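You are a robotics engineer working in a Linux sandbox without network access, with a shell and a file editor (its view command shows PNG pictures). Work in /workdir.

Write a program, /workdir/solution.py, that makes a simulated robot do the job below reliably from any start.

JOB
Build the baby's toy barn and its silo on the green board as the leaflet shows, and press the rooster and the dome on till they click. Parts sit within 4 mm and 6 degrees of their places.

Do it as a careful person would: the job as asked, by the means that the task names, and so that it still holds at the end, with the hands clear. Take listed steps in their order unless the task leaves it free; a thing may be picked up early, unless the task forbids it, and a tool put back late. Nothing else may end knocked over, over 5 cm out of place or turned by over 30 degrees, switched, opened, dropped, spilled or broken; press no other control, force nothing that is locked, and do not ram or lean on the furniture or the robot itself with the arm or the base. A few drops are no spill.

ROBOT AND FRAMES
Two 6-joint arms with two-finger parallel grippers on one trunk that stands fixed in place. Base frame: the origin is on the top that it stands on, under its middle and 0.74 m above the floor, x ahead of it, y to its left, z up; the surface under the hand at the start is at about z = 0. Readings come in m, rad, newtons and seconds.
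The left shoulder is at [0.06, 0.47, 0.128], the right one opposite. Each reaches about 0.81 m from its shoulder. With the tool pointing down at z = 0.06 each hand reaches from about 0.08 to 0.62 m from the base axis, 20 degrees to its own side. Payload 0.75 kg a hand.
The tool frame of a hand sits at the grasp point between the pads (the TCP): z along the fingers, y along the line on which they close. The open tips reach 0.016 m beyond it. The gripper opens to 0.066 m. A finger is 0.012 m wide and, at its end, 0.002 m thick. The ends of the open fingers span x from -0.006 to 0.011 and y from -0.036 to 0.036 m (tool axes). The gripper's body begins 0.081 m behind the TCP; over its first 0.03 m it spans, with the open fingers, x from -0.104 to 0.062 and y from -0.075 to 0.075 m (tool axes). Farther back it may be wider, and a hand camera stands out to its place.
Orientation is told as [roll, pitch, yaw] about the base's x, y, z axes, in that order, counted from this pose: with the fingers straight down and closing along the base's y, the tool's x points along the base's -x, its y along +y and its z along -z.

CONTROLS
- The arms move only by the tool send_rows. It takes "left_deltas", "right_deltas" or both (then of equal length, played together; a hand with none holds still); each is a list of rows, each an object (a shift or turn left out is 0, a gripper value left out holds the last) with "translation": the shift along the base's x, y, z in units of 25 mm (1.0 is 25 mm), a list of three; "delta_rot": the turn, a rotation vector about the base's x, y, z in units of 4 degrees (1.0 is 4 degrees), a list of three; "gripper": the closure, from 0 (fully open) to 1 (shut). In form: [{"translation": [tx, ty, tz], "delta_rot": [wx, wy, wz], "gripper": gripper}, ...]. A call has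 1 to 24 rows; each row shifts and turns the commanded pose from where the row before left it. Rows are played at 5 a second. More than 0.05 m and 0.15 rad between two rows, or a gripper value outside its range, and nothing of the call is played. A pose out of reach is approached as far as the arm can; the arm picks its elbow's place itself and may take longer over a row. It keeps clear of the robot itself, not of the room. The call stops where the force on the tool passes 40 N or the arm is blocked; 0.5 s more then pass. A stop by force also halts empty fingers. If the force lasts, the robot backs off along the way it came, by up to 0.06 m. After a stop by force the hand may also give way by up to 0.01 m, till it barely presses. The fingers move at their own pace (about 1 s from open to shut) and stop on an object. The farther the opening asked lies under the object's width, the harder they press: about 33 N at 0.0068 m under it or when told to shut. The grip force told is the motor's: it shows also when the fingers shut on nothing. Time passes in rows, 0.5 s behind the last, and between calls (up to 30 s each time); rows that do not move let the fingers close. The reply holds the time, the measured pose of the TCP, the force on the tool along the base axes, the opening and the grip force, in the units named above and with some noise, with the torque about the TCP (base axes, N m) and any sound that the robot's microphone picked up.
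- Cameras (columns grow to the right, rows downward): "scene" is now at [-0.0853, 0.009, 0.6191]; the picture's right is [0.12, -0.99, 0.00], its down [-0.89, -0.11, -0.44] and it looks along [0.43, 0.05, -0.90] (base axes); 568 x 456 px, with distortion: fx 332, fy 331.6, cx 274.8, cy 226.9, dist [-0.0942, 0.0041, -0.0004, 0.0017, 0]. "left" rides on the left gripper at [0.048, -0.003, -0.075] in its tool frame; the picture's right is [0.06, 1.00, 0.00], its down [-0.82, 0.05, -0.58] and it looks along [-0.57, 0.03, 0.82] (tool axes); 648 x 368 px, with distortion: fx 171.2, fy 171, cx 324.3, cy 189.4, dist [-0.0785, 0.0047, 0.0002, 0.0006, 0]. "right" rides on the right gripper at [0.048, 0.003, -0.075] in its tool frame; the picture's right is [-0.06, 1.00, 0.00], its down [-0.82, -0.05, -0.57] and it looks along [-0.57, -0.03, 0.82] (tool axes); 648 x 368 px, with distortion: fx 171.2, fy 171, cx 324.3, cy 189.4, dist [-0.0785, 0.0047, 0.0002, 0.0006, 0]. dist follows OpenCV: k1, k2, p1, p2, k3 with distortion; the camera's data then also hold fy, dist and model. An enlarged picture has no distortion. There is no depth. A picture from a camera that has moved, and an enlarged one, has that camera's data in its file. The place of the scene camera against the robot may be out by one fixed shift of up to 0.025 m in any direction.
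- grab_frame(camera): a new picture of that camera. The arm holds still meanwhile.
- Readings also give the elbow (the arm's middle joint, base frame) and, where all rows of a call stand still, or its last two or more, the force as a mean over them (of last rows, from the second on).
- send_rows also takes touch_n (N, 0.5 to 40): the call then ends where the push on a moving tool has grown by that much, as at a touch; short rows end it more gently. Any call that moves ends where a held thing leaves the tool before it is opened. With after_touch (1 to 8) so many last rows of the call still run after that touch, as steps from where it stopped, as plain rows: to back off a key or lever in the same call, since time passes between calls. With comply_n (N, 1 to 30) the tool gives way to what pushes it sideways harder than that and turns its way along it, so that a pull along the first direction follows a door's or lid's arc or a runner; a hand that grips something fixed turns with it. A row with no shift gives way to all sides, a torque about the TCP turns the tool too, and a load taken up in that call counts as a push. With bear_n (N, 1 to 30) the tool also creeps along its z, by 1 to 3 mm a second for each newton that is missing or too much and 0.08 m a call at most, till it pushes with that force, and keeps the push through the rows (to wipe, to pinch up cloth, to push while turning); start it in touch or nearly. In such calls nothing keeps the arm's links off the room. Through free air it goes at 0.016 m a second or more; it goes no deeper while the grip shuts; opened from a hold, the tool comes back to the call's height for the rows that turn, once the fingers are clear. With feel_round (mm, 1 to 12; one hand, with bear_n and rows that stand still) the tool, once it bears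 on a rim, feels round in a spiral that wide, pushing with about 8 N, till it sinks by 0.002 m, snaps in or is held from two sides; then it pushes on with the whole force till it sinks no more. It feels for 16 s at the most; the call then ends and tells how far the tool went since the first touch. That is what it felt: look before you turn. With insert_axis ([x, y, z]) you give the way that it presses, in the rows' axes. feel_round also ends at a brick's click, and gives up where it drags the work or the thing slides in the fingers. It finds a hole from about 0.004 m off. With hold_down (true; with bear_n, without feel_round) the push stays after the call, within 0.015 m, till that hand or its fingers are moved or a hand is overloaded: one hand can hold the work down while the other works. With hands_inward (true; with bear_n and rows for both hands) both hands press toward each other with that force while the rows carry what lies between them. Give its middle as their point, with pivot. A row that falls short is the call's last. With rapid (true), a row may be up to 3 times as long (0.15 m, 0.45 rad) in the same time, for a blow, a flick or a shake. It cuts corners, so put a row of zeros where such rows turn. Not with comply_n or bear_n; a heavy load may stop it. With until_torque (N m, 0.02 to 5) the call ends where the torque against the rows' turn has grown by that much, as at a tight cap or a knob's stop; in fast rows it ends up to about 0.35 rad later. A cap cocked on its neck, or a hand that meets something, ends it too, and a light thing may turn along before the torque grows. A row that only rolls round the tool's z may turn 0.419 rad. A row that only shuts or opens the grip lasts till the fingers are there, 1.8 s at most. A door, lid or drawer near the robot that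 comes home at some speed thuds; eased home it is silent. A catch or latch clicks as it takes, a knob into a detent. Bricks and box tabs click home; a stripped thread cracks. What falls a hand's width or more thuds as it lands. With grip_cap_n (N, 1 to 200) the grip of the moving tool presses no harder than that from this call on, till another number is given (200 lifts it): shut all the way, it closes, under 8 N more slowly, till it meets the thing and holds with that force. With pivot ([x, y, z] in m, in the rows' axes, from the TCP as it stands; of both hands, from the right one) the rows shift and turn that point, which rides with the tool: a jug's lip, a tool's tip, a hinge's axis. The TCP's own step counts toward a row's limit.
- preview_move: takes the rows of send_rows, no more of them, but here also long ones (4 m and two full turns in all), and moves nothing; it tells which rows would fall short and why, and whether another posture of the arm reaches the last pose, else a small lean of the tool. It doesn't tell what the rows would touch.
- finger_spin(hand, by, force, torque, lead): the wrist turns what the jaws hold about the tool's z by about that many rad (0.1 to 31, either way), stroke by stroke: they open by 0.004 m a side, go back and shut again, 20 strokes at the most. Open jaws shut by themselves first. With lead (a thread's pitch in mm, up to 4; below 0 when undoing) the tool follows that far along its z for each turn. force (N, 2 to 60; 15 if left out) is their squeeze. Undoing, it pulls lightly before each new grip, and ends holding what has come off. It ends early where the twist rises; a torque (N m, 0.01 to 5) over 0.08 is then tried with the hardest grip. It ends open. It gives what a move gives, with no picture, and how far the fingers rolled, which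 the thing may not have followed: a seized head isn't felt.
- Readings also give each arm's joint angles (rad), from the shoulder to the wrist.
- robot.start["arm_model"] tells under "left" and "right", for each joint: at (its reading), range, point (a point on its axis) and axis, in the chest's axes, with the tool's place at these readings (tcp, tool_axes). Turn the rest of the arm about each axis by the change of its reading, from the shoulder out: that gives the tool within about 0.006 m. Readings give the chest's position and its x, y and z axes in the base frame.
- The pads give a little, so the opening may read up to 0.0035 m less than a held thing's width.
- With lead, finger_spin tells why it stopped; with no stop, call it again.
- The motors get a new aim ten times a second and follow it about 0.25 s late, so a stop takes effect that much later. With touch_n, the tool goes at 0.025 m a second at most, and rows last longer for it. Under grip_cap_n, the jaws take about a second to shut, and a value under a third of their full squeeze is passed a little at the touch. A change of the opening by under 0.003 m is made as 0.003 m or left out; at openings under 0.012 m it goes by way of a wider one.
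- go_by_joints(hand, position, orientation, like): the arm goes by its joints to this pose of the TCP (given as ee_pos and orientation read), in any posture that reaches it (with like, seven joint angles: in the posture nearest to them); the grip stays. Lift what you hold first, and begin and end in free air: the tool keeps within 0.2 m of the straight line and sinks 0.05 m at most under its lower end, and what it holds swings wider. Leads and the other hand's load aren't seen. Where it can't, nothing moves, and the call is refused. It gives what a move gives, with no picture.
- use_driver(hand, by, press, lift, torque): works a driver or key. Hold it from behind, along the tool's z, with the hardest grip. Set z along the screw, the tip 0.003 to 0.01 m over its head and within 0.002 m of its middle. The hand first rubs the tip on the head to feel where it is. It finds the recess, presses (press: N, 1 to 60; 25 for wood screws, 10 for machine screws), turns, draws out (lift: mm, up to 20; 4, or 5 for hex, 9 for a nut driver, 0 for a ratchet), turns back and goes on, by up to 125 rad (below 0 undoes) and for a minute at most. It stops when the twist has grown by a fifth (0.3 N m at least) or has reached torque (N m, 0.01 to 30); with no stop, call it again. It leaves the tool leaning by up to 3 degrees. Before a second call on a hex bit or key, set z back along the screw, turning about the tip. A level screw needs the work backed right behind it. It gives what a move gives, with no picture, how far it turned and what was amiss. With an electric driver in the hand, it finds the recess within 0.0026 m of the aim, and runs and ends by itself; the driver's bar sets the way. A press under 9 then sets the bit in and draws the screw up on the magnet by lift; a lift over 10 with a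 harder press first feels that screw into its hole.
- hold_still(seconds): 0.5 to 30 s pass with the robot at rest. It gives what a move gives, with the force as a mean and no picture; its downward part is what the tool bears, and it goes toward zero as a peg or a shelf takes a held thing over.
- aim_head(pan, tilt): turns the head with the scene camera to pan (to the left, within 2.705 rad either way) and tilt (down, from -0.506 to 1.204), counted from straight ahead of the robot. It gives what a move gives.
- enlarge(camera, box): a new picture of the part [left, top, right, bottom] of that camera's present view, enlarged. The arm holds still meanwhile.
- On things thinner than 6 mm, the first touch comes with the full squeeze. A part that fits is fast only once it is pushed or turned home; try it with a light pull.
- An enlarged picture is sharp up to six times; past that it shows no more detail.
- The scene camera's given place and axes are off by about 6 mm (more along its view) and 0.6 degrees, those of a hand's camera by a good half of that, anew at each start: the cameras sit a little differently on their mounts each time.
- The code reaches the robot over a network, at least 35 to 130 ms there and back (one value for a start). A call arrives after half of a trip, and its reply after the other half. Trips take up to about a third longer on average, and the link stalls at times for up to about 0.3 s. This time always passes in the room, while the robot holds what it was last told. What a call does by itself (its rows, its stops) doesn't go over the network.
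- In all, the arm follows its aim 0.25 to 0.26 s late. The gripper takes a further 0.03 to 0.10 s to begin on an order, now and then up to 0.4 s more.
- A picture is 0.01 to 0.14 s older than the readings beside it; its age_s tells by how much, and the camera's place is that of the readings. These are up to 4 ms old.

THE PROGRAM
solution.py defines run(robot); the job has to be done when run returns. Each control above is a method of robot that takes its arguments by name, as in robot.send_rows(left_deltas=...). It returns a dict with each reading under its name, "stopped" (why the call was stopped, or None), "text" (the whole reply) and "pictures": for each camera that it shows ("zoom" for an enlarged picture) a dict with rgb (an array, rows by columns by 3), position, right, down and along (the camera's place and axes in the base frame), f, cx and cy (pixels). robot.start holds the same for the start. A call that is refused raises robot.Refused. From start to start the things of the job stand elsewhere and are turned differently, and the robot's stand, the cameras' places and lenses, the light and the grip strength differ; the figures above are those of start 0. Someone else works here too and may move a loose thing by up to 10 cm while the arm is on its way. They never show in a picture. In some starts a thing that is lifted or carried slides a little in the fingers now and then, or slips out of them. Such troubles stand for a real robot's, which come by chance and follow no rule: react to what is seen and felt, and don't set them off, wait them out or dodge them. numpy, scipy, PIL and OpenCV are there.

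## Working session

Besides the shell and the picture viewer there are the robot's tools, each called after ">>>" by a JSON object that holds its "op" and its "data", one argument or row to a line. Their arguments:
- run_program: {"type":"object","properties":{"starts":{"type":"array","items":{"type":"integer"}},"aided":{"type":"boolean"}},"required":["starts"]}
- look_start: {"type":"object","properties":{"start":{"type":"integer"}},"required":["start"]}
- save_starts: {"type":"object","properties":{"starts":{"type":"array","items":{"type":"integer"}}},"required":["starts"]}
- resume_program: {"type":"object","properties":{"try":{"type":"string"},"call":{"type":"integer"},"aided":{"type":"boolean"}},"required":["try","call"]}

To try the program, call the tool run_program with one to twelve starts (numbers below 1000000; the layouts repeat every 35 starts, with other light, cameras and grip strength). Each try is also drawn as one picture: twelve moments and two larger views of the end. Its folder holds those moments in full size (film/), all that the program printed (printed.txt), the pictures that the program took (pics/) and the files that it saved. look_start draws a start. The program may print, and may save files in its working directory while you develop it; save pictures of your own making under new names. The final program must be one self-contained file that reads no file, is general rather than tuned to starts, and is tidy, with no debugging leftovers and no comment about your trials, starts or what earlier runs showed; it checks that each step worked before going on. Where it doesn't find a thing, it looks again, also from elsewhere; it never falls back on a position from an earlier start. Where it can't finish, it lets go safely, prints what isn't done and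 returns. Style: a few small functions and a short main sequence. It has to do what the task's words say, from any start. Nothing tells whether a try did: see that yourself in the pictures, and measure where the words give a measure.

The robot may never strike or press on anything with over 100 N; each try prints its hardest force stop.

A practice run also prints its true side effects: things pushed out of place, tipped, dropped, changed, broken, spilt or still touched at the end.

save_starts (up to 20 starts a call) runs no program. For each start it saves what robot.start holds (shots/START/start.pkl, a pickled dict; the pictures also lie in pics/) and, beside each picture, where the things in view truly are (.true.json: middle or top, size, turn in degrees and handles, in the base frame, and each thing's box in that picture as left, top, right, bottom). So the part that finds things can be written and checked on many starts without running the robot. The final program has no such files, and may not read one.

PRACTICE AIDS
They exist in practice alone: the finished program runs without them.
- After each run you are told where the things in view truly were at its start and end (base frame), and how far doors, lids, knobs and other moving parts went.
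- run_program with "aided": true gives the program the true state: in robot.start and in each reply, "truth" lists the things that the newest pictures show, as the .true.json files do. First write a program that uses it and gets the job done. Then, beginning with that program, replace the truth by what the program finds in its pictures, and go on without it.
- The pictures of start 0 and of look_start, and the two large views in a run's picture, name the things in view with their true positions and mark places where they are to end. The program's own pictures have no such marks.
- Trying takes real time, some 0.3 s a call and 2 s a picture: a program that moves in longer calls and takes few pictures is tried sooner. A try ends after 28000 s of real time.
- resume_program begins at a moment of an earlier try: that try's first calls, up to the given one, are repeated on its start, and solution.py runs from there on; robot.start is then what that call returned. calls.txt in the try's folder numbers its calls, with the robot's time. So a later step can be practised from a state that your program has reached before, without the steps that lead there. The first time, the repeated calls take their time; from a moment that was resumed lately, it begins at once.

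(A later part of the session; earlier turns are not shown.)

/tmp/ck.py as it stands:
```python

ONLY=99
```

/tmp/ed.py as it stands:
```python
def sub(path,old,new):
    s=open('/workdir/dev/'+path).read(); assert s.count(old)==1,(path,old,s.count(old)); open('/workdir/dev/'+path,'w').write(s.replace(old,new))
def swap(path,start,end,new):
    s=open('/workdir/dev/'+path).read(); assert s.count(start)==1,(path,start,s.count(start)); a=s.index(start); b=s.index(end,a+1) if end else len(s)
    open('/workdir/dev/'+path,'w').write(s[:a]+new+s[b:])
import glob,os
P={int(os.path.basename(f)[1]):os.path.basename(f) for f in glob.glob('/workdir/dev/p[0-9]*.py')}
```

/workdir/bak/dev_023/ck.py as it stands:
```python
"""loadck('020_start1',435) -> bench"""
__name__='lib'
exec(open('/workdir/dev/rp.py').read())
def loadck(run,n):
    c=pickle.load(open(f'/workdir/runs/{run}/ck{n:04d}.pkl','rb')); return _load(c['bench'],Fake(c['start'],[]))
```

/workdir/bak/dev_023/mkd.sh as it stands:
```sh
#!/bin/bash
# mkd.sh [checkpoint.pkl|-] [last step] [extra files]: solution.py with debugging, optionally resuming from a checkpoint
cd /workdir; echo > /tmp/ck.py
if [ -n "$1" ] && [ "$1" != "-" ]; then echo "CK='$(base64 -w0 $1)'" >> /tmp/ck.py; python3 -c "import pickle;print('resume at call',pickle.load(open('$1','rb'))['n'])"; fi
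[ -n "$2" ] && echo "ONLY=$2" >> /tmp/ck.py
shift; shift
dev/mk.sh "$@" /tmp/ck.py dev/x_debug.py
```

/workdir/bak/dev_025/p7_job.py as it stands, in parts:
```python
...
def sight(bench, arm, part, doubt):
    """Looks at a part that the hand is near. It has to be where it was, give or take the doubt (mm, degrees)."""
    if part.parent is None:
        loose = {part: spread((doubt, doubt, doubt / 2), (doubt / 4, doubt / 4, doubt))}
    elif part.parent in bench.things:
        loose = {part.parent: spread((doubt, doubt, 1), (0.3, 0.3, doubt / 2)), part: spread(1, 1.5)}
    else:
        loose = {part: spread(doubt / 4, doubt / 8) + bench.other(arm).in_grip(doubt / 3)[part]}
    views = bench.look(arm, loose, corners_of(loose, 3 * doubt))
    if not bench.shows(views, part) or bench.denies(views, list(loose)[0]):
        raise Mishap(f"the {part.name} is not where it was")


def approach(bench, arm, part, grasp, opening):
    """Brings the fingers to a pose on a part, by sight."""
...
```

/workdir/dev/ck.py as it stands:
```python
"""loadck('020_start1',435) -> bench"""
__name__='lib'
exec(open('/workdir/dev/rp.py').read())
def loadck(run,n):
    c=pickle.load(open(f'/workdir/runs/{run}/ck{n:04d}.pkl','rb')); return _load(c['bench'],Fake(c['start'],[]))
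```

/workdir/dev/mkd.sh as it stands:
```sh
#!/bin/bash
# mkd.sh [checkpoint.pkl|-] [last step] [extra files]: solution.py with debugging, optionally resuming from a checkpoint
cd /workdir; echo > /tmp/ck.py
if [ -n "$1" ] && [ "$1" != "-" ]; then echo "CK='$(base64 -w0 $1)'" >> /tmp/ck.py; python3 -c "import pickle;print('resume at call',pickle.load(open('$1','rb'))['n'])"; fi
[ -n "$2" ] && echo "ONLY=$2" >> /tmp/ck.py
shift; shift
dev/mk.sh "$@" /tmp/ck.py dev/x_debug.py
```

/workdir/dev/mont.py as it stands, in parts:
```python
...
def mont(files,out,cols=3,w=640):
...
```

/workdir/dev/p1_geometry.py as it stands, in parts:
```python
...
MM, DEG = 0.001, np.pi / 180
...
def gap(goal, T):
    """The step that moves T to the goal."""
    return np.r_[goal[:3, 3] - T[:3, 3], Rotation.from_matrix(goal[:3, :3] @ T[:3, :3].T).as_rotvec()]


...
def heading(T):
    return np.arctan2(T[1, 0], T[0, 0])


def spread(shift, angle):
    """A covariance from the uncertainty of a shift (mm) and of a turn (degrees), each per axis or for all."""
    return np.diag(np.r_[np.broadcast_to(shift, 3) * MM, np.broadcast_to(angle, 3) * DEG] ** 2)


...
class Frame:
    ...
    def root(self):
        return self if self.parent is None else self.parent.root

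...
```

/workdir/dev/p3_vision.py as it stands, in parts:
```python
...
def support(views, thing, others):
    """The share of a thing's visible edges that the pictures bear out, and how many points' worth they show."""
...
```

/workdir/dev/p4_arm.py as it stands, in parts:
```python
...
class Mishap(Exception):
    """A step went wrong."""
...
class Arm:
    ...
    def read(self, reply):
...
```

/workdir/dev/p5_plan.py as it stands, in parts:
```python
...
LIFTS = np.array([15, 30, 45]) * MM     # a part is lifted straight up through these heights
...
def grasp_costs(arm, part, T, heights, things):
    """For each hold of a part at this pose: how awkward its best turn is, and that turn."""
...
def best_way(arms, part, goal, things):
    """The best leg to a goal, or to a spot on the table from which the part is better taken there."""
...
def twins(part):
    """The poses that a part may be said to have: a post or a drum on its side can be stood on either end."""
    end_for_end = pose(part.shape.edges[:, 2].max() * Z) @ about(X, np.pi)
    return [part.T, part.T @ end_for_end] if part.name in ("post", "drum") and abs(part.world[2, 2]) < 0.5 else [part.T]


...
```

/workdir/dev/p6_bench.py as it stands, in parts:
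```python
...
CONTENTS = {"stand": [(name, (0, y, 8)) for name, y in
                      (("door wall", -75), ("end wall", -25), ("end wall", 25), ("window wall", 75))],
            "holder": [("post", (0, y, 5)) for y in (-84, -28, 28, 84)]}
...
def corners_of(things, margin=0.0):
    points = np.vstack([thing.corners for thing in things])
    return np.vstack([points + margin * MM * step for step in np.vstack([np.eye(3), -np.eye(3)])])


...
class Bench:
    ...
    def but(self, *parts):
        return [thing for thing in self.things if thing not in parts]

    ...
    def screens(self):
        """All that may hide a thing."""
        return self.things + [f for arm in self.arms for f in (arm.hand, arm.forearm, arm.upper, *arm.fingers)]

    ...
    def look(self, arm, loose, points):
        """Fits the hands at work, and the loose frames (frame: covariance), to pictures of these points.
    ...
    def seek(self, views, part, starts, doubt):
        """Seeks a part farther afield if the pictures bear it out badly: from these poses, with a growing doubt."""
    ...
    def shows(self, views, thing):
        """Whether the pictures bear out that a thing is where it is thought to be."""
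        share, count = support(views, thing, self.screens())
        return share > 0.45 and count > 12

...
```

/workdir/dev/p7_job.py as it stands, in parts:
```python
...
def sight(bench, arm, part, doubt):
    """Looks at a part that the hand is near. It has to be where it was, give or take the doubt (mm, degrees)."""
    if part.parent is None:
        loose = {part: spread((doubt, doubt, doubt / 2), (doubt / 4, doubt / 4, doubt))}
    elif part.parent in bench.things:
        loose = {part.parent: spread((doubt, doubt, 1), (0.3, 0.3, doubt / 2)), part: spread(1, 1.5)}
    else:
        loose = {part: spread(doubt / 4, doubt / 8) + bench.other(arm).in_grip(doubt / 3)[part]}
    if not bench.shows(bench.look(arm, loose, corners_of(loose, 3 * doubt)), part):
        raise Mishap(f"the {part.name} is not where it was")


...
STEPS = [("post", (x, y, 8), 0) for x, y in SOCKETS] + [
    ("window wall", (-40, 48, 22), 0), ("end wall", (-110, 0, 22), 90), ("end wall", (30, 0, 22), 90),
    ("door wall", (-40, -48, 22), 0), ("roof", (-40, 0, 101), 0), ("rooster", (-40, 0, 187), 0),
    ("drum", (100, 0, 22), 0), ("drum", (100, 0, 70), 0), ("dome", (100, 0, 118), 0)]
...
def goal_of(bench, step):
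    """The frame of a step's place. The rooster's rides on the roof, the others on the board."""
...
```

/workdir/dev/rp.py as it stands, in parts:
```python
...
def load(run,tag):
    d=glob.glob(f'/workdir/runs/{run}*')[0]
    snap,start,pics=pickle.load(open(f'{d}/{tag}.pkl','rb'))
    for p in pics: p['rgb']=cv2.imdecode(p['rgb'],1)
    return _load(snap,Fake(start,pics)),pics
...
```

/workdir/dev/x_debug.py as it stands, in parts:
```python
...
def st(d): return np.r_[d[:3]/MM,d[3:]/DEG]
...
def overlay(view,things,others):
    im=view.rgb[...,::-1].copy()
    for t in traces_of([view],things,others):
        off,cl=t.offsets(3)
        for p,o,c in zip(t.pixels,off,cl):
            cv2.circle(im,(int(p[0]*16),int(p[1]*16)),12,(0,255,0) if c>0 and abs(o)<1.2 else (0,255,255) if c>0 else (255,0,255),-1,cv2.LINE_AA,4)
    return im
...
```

```bash
cd /workdir; sed -n 49,60p runs/041_start157/log.txt | cut -c1-200;  sed -n 144,170p runs/041_start157/log.txt | cut -c1-420; echo; sed -n 201,215p runs/041_start159/log.txt | cut -c1-260;  sed -n 254,302p runs/041_start159/log.txt | cut -c1-230 | grep -v travel
```

```text
==== RECOVER call 86 t116
   travel off 3.4
S024 c106 post False [ 751.1 -591.3   28.8] yaw -1.4 up 0.31 pics 6 None
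S025 c107 post True [387.  500.2  -5.2] yaw 104.5 up 0.99 pics 1 None
S026 c112 post False [ 337.9 -841.5   28.6] yaw 98.5 up 0.10 pics 3 None
S027 c118 post False [479.8 771.1  18.3] yaw 141.7 up -0.05 pics 4 None
   travel off 1.6
S028 c124 post False [ -24.2 -822.7   10.1] yaw 171.5 up 0.00 pics 4 right
   travel off 1.6
S029 c128 post False [795.7  -0.5  10. ] yaw 0.0 up 0.00 pics 2 right
   travel off 3.7
S030 c136 post False [ 413.8 -205.8   10. ] yaw 39.9 up 0.00 pics 6 right
==== STEP 4 post call 295 t409
LEG post left cost 0.0 spot False axis [ 0.  0. -1.] [ 2.5  0.  86. ]
   travel off 4.3
   travel off 2.0
L062 c300 t426 l hand[0.9 -0.3 -0.3 0.1 0.2 -0.1] holde[-0.7 -0.3 0.2 0. -0. -0. ]0.99/139,0.84/107 post[-0.3 1.5 0.6 -2.6 0. -0.4]0.46/179,0.47/72
L063 c303 t428 l hand[-0.4 0.2 0.1 0. -0.1 -0. ] holde[0.1 0.1 -0.2 -0.1 -0.  0. ]0.99/139,0.95/96 post[-1.7 -1.7 0.1 -5.9 3.7 -0.3]0.87/149,0.36/85
  STOPPED c304 t430.3 stopped in row 5 (left hand): the force on the tool passed its limit at 54 N (the readings are from after the stop); the commanded pose is now the measured one | left_ee_pos: [0.3319, 0.5012, 0.1231] left_contact_force: [-4.6, 0.0, 0.5] left_width: 0.037 left_joint angles: [-0.089, -0.339, 0.0, 2.292, -0.04, 0.993, 1.754] right_ee_pos: [0.2525, -0.4698, 0.3336] right_contact_force: [-0.2, 0.7, 0
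Mishap: the left arm was stopped: stopped in row 5 (left hand): the force on the tool passed its limit at 54 N (the readings are from after the stop); the commanded pose is now the measured one
==== RECOVER call 304 t430
  TEXT c306 stops so far: 1, the hardest at 54 N
  TEXT c307 stops so far: 1, the hardest at 54 N
  TEXT c308 stops so far: 1, the hardest at 54 N
   travel off 3.0
==== STEP 4 post call 320 t444
LEG post left cost 0.0 spot False axis [ 0.  0. -1.] [-2.5  0.  86. ]
  TEXT c321 stops so far: 1, the hardest at 54 N
   travel off 2.0
L064 c323 t448 l hand[-1.7 0.2 -0.4 -0.1 0.2 -0.1] holde[-0.1 -0. -0.  0.1 0.1 0. ]1.00/139,1.00/105 post[0.7 -1.4 0.6 -3.9 -2.9 0.6]0.98/162,0.94/73
  TEXT c324 stops so far: 1, the hardest at 54 N
L065 c326 t450 l hand[0.2 0.2 -0.3 0.1 -0.  0. ] holde[0.1 0.1 -0.1 0. -0. -0. ]0.99/129,0.90/93 post[0.6 -0.3 0.2 -0.3 -0.4 0.1]1.00/133,0.94/55
  TEXT c327 stops so far: 1, the hardest at 54 N
     settle 0 x0.2
  TEXT c328 stops so far: 1, the hardest at 54 N
  TEXT c329 stops so far: 1, the hardest at 54 N
L066 c331 t457 l hand[-0.3 -0.2 0.3 -0. -0.  0. ] post[-0.1 -0.3 0.3 0.2 -0.1 -0.1]0.98/136,0.80/69
  TEXT c332 stops so far: 1, the hardest at 54 N
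   travel off 5.3

==== STEP 6 end wall call 346 t435
LEG end wall left cost 0.7 spot False axis [ 0.  0. -1.] [ 2.5  0.  73. ]
   travel off 3.7
   travel off 3.0
L075 c350 t446 l hand[-0.2 -1.3 -0.7 0.2 0.1 -0.1] stand[-1.3 0.1 0.1 -0.  0.  0. ]0.95/343,0.83/380 end w[-0.  0.2 -0.3 0.2 0.3 0.4]0.42/130,0.59/81
L076 c353 t450 l hand[-0.  0.4 0.2 -0. -0.1 -0. ] stand[0.1 0.1 -0.  0. -0.  0. ]0.95/344,0.82/340 end w[-0.4 0.3 0.1 0.3 -0.  0.1]0.32/107,0.57/71
Mishap: the end wall is not where it was
==== RECOVER call 353 t450
   travel off 2.6
==== STEP 6 end wall call 368 t464
LEG end wall left cost 0.9 spot False axis [ 0.  0. -1.] [-2.5  0.  73. ]
   travel off 1.9
L077 c371 t469 l hand[-1.1 0.8 -0.2 -0.2 -0.1 0.1] stand[0.1 0.1 -0.1 -0.1 -0.  0. ]0.94/344,0.93/361 end w[-0.4 0.1 -0.1 -0.1 0.3 0.1]1.00/129,0.74/86
L078 c374 t472 l hand[0.  0.3 0.4 0.2 -0. -0.1] stand[-0.1 -0.  0.1 -0.  0. -0. ]0.93/341,0.94/343 end w[0.7 -1.6 0.4 -1. -0.2 -0.3]0.99/103,0.80/89
     settle 0 z-1.2
==== STEP 7 end wall call 444 t550
LEG end wall left cost 1.3 spot False axis [-0.4  0.  -0.9] [-1.1  0.  73.8]
L092 c448 t560 l hand[0.4 0.7 -0.9 -0.1 -0. -0.1] stand[-3.3 0.1 0.1 0.1 0. -0.3]0.95/405,0.94/489 end w[-0.1 -0.5 0.5 -0.2 0.8 0.8]0.41/134,0.40/65
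Mishap: the end wall is not where it was
==== RECOVER call 448 t560
==== STEP 7 end wall call 461 t571
LEG end wall left cost 1.3 spot False axis [ 0.4  0.  -0.9] [ 1.1  0.  73.8]
L093 c464 t575 l hand[0.8 -2.7 -0.4 0.  0.3 0.1] stand[0.2 0.1 -0.3 -0. -0. -0. ]0.95/408,0.85/504 end w[-0.3 0.6 -0.3 0.2 -0.6 -0.7]0.44/133,0.59/76
L094 c467 t578 l hand[-0.1 -0.3 -0.1 -0.1 0.  0.1] stand[0. 0. -0. 0. 0. 0.]0.94/408,0.82/441 end w[-0.5 2.2 -0.4 1.3 -0.7 -0.3]0.31/108,0.40/71
Mishap: the end wall is not where it was
==== RECOVER call 467 t578
L095 c485 t595 l hand[0.3 -0.1 0.6 0.3 -0.1 -0.1] board[0.1 -0.  0.1 0. -0. -0. ]0.98/253,0.90/295 end w[-0.1 -0.1 -0.4 0.1 0. -0.2]0.91/107,0.88/48 windo[1.3 0.4 0.3 0.7 0.4 0.6]0.62/71,0.85/172 post[-0.2 -0.1 -0. -0.  0.  0.5]0.
L096 c488 t600 l hand[-0.5 2.3 -0.7 -0.3 -0.2 0.2] board[-0.  0.1 0.2 0. -0.  0. ]0.95/250,0.85/206 end w[0.4 0.1 0.3 0. 0. 0.1]0.90/107,0.93/60 windo[-0.1 -2.7 -0.1 -1.9 0.4 -0.1]0.90/71,0.66/151 post[0.4 0.3 -0.3 0.1 -0.3 -0.1]0
L097 c492 t609 l hand[-0.5 -0.8 -0.8 0.2 0.2 0. ] board[0. -0.2 -0.  0.  0. -0. ]1.00/64,0.86/164 end w[0.4 1.  0.2 -0.4 -0.2 0.2]0.88/30,0.87/55 windo[0.4 1.8 0. 1.1 0.2 0.2]0.91/22,0.59/152 post[-0.4 -0.4 -0.6 -0.2 0.2 0.4]0.00/
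L098 c495 t615 l hand[-0.2 -1.5 0.9 0.1 -0.1 -0. ] board[0.  0.  0.1 -0.  0. -0. ]0.98/252,0.92/250 end w[-0.1 -0.5 0.1 1.  0.3 -0.7]0.91/108,0.88/52 windo[0.3 1.1 0.1 1. -0.7 -0.1]0.64/71,0.91/169 post[-0.  0.1 0.7 0.1 0.2 -0.6]0
L099 c499 t624 r hand[0.5 -3.4 1.2 -0.1 -0.3 -0.5] board[-0. -0. -0. 0. -0. -0.]0.98/245,0.93/287 end w[0.3 -0.4 0.5 -0.4 0.1 0.4]0.91/107,0.68/60 windo[0.5 -0.1 -0.1 -0. -0.6 -0.1]0.60/71,0.90/139 post[0.2 0.  0.2 0. -0.1 0.2]0.9
L100 c502 t628 r hand[0. -0. -0.3 0.2 0.  0. ] board[-0.  0.1 -0.1 -0.  0.  0. ]0.98/249,0.85/262 end w[-0.4 -0.1 -0.3 -0.2 -0.1 0.3]0.91/107,0.82/36 windo[-0.3 -0.5 -0.3 -0.5 -0.1 0. ]0.62/71,0.97/180 post[0.6 0.3 -0.3 0.1 -0.4 0
L101 c505 t634 r hand[1.6 -0.1 0.5 0.3 -0.2 -0.1] board[0.1 -0. -0.  0.  0. -0. ]0.99/205,0.94/198 end w[0.2 -0.1 0.6 0.  0.3 -0.1]0.96/49,0.91/105 windo[0.2 0.5 -0.2 0.7 -0.2 -0.1]0.00/0,0.69/114 post[-0.1 -0.  0.6 -0.  0.2 -0.5]
L102 c509 t646 r hand[0.3 0.2 0.1 0. 0.2 0. ] board[-0.  0. -0.1 0.  0.  0. ]0.96/257,0.88/237 end w[-0.2 0.1 -0.6 0. -0.4 -0.1]0.91/107,0.88/98 windo[0.3 -3.  0.3 -2.3 -0.7 -0. ]0.91/70,0.66/157 post[-0.4 -0.1 -0.3 -0.  0.1 -0.2]
==== STEP 7 end wall call 510 t652
LEG end wall left cost 1.1 spot False axis [ 0.  0. -1.] [-2.5  0.  73. ]
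L103 c513 t656 l hand[-0.6 1.4 -1.3 0. -0. -0. ] stand[-0.1 -0.1 0.1 -0.  0.  0. ]0.95/410,0.95/430 end w[-0.3 -1.8 0.1 -1.1 -0. -0.3]0.43/135,0.63/50
L104 c516 t659 l hand[-0.  0.2 -0.2 -0. -0. -0. ] stand[0. 0. 0. -0. 0. 0.]0.94/411,0.96/417 end w[-0. -0.6 0.2 -0.3 0. -0.1]0.30/110,0.55/86
Mishap: the end wall is not where it was
==== RECOVER call 516 t659
==== STEP 7 end wall call 531 t674
LEG end wall left cost 2.6 spot False axis [ 0.2 -0.  -1. ] [-3.1  0.  72.4]
L105 c534 t678 l hand[0.2 -0.3 -0.1 0.  0. -0. ] stand[0.1 0. -0.1 0. -0.  0. ]0.96/411,0.94/407 end w[-0. -0.3 0. -0.2 -0.  0.1]0.42/135,0.64/91
L106 c537 t680 l hand[-0.5 0.  0.1 0. -0.1 0.1] stand[0.  0.2 -0.1 0.  0.  0.1]0.95/405,0.92/375 end w[-5.3 -1.5 0.5 -0.9 -2.4 -0.1]0.71/114,0.69/86
     settle 0 z-1.3
L107 c542 t687 l hand[-0.2 0.1 -0.3 0.1 -0.1 0. ] end w[-3.1 -0.2 -1.2 0.3 -2.8 0.1]0.91/134,0.57/58
```

```bash
cd /workdir; cat dev/rp.py; grep -n "def look" -B2 -A32 dev/x_debug.py
```

```text
"""replay: python3 dev/rp.py RUN L012 L013 ... -> view/a.jpg ; re-runs the present look()/spot() on the saved pictures"""
exec(open('/workdir/dev/lib.py').read())
_src=open('/workdir/dev/x_debug.py').read()
class Spy: pass
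exec(_src[_src.index('def _save(b):'):_src.index('def _lens(r)')])
class Fake:
    def __init__(s,start,pics): s.start=start; s.pics=pics; s.i=0
    def enlarge(s,camera,box):
        p=s.pics[min(s.i,len(s.pics)-1)]; s.i+=1; return {'pictures':{'zoom':p}}
def load(run,tag):
    d=glob.glob(f'/workdir/runs/{run}*')[0]
    snap,start,pics=pickle.load(open(f'{d}/{tag}.pkl','rb'))
    for p in pics: p['rgb']=cv2.imdecode(p['rgb'],1)
    return _load(snap,Fake(start,pics)),pics
def replay(run,tag,scale=1,draw=True):
    b,pics=load(run,tag)
    if tag[0]=='L':
        arm,fs,cs,points=b.args; loose={f:c*scale for f,c in zip(fs,cs)}; before={f:f.T.copy() for f in (arm.hand,*fs)}
        d=b.denies; b.denies=lambda *a: False
        views=b.look(arm,loose,points); things=b.on(*fs)
        print(tag,'hand',st(gap(arm.hand.T,before[arm.hand])),*[f'{f.name}{st(gap(f.T,before[f]))}'+'%.2f/%d'%support(views,f,b.screens()) for f in fs])
    else:
        things,arm,cam=b.args; b.robot.i=1; wide=View(pics[0],cam); ok=b.spot(things,wide,arm)
        print(tag,things[0].name,ok,things[0].place*1000); p=pics[min(b.robot.i,len(pics))-1]
        views=[wide,View(p,arm.camera if arm else Frame(b.level@camera_pose(p)))] if len(pics)>1 else [wide]
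    ims=[overlay(v,things,b.screens(),1) if draw else v.rgb[...,::-1] for v in views]; h=max(i.shape[0] for i in ims)
    im=np.hstack([np.pad(i,((0,h-i.shape[0]),(0,0),(0,0))) for i in ims]); cv2.putText(im,tag,(3,16),0,.6,(0,255,255),1)
    return im
if __name__=='__main__':
    np.set_printoptions(precision=1)
    mont([replay(sys.argv[1],t) for t in sys.argv[2:]],'/workdir/view/a.jpg',2,800)
53-_n=[0]
54-_look=Bench.look
55:def look(self,arm,loose,points):
56-    other=self.other(arm); before={f:f.T.copy() for f in (arm.hand,other.hand,*loose)}; snap=_snap(self,arm,list(loose),list(loose.values()),points)
57-    try: views=_look(self,arm,loose,points)
58-    except Mishap:
59-        _n[0]+=1; _keep(f'L{_n[0]:03d}',snap,self.robot); print(f'L{_n[0]:03d} c{self.robot.n} denied'); raise
60-    _n[0]+=1; _keep(f'L{_n[0]:03d}',snap,self.robot)
61-    s=f'L{_n[0]:03d} c{self.robot.n} t{self.robot.t:.0f} {arm.name[0]} hand{st(gap(arm.hand.T,before[arm.hand]))}'
62-    if other.away: s+=f' obs{st(gap(other.hand.T,before[other.hand]))}'
63-    for f in loose: s+=f' {f.name[:5]}{st(gap(f.T,before[f]))}'+','.join('%.2f/%d'%support([v],f,self.screens()) for v in views)
64-    print(s.replace('  ',' ').replace('[ ','['),flush=True)
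65-    return views
66-Bench.look=look
67-_spot=Bench.spot
68-def spot(self,group,wide,arm):
69-    snap=_snap(self,group,arm,wide.camera); ok=_spot(self,group,wide,arm); _n[0]+=1; root=group[0]
70-    self.robot.pics.insert(0,dict(rgb=wide.rgb,f=wide.f,cx=wide.centre[0]+.5,cy=wide.centre[1]+.5)); _keep(f'S{_n[0]:03d}',snap,self.robot)
71-    print(f'S{_n[0]:03d} c{self.robot.n}',root.name,ok,root.place*1000,'yaw %.1f'%(heading(root.world)/DEG),'up %.2f'%root.world[2,2],'pics',len(self.robot.pics)-1,arm and arm.name,flush=True)
72-    return ok
73-Bench.spot=spot
74-_settle=Arm.settle
75-def settle(self,goal,frame,shift,angle,*a):
76-    log=[]; send=self.send
77-    def spy(*b,**k):
78-        send(*b,**k); log.append(st(gap(inverse(goal)@frame.world,np.eye(4))))
79-    log.append(st(gap(inverse(goal)@frame.world,np.eye(4)))); self.send=spy
80-    try: _settle(self,goal,frame,shift,angle,*a)
81-    finally: del self.send
82-    tol=np.r_[np.broadcast_to(shift,3),np.broadcast_to(angle,3)]
83-    print('     settle',len(log)-1,' '.join('%s%.1f'%('xyzabc'[abs(l/tol).argmax()],(l/tol)[abs(l/tol).argmax()]) for l in log))
84-Arm.settle=settle
85-_ck=globals().get('CK'); _ck=_ck and pickle.loads(base64.b64decode(_ck)); _only=globals().get('ONLY',99)
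86-def _check(bench,what):
87-    r=bench.robot; print(f'==== {what} call {r.n} t{r.t:.0f}',flush=True)
```

```bash
cd /workdir; cat > /tmp/a.py <<'E'
__name__='lib'
exec(open('/workdir/dev/rp.py').read())
np.set_printoptions(precision=1,suppress=True)
ims=[]
for run,tag in [('041_start157','L062'),('041_start157','L063'),('041_start159','L075'),('041_start159','L076'),('041_start159','L092'),('041_start159','L093'),('041_start159','L103'),('041_start159','L105')]:
    b,pics=load(run,tag)
    arm,fs,cs,points=b.args; loose=dict(zip(fs,cs)); part=fs[-1]
    views=b.look(arm,loose,points); s0=support(views,part,b.screens()); T0=part.T
    b.seek(views,part,[part.T]*2,lambda scale:{part:spread(scale,scale)})
    print(run,tag,part.name,'%.2f/%d'%s0,'-> %.2f/%d'%support(views,part,b.screens()),st(gap(part.T,T0)))
    if tag in('L062','L092'):
        im=[overlay(v,[part],b.screens(),1) for v in views]; h=max(i.shape[0] for i in im)
        ims.append(np.hstack([np.pad(i,((0,h-i.shape[0]),(0,0),(0,0))) for i in im]))
mont(ims,'/workdir/view/a.jpg',1,1200)
E
python3 /tmp/a.py
```

```text
041_start157 L062 post 0.46/251 -> 0.98/273 [ -0.4  -3.4   0.5 -10.    0.4   0.4]
041_start157 L063 post 0.68/237 -> 0.99/248 [ 1.1 -1.6  0.1 -4.5 -3.6  1.2]
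041_start159 L075 end wall 0.48/214 -> 0.86/194 [-10.   -1.1   0.9  -0.3  -0.3  -0.3]
041_start159 L076 end wall 0.43/172 -> 0.90/168 [-10.6  -0.3   0.2  -0.1   0.   -0.3]
041_start159 L092 end wall 0.42/204 -> 0.82/216 [-9.  -0.1  0.   0.   0.3 -0.4]
041_start159 L093 end wall 0.48/213 -> 0.87/214 [-9.5 -0.3  0.4  0.   0.2  0.1]
041_start159 L103 end wall 0.49/175 -> 0.87/224 [-8.9 -1.4  0.3 -0.9  0.1  0. ]
041_start159 L105 end wall 0.76/219 -> 0.76/219 [0. 0. 0. 0. 0. 0.]
```

```bash
cd /workdir; cat > /tmp/e.py <<'E'
exec(open('/tmp/ed.py').read())
sub(P[7],'''    if not bench.shows(bench.look(arm, loose, corners_of(loose, 3 * doubt)), part):
        raise Mishap(f"the {part.name} is not where it was")
''','''    views = bench.look(arm, loose, corners_of(loose, 3 * doubt))
    if part.root.name in CONTENTS:      # after a knock it may lean, or lie farther along its slot
        bench.seek(views, part, [part.T] * 2, lambda scale: {part: spread(scale, scale)})
    if not bench.shows(views, part):
        raise Mishap(f"the {part.name} is not where it was")
''')
E
python3 /tmp/e.py; awk 'length>120 && !/note\(/' dev/p[0-9]*.py; dev/mkd.sh - 99; cat > /tmp/a.py <<'E'
exec(open('/workdir/dev/ck.py').read())
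b=loadck('041_start154',275)
for t in b.things: print(t.name,np.round(t.place*1000),round(heading(t.world)/DEG), t.parent and t.parent.name)
p=[t for t in b.things if t.name=='post' and t.parent is None][0]
for T in twins(p):
    p.T=T
    for things,n in ((b.but(p),'all'),([t for t in b.but(p) if t.name!='leaflet'],'noleaf')):
        c,turns=grasp_costs(b.arms[0],p,p.world,LIFTS,things)
        print(n,np.round(p.place*1000),np.sort(c)[:6].round(1))
E
python3 /tmp/a.py; ls runs/041_start154/ck* | head -20
```

```text
2194 solution.py
 [0. 0. 0.] 0 None
 [ 74. 476. 128.] 0 None
 [  55. -468.  128.] 0 None
 [  0. 590.   0.] 0 None
board [ 353. -114.   -0.] 73 None
leaflet [540. -50.   3.] -85 None
carton [ 678. -572.   -2.] -98 None
stand [265. 139.  -1.] -88 None
door wall [190. 136.   7.] -88 stand
end wall [240. 138.   7.] -88 stand
end wall [290. 140.   7.] -88 stand
window wall [340. 142.   7.] -88 stand
holder [365. 356.  -0.] 126 None
post [315. -72.   8.] 72 board
post [ 367. -233.    8.] -16 board
post [ 274. -205.    8.] -16 board
roof [ 408. -394.    3.] 97 None
drum [138. -86.  -1.] -2 None
drum [ 244. -536.   -2.] -3 None
dome [ 386. -538.    2.] 2 None
rooster [ 282. -445.    9.] -68 None
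runs/041_start154/ck0053.pkl
runs/041_start154/ck0067.pkl
runs/041_start154/ck0086.pkl
runs/041_start154/ck0155.pkl
runs/041_start154/ck0219.pkl
runs/041_start154/ck0257.pkl
runs/041_start154/ck0275.pkl
runs/041_start154/ck0317.pkl
runs/041_start154/ck0332.pkl
runs/041_start154/ck0348.pkl
runs/041_start154/ck0363.pkl
runs/041_start154/ck0405.pkl
runs/041_start154/ck0420.pkl
runs/041_start154/ck0436.pkl
runs/041_start154/ck0451.pkl
runs/041_start154/ck0493.pkl
runs/041_start154/ck0508.pklTraceback (most recent call last):
  File "/tmp/a.py", line 4, in <module>
    p=[t for t in b.things if t.name=='post' and t.parent is None][0]
      ~~~~~~~~~~~~~~~~~~~~~~~~~~~~~~~~~~~~~~~~~~~~~~~~~~~~~~~~~~~~^^^
IndexError: list index out of range
```

```bash
cd /workdir; cat > /tmp/a.py <<'E'
exec(open('/workdir/dev/ck.py').read())
b=loadck('041_start154',219)
p=[t for t in b.things if t.name=='post' and t.parent is None][0]
for T in twins(p):
    p.T=T
    for things,n in ((b.but(p),'all'),([t for t in b.but(p) if t.name!='leaflet'],'noleaf')):
        c,turns=grasp_costs(b.arms[0],p,p.world,LIFTS,things)
        print(n,np.round(p.place*1000),np.sort(c)[:6].round(1))
    leg=best_way(b.arms,p,goal_of(b,STEPS[3]).world,b.but(p)); print(leg.cost)
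E
python3 /tmp/a.py
```

```text
all [598. 226.  10.] [inf inf inf inf inf inf]
noleaf [598. 226.  10.] [inf inf inf inf inf inf]
inf
all [695. 245.  10.] [inf inf inf inf inf inf]
noleaf [695. 245.  10.] [2.6 2.8 3.2 3.3 3.3 3.4]
inf
```

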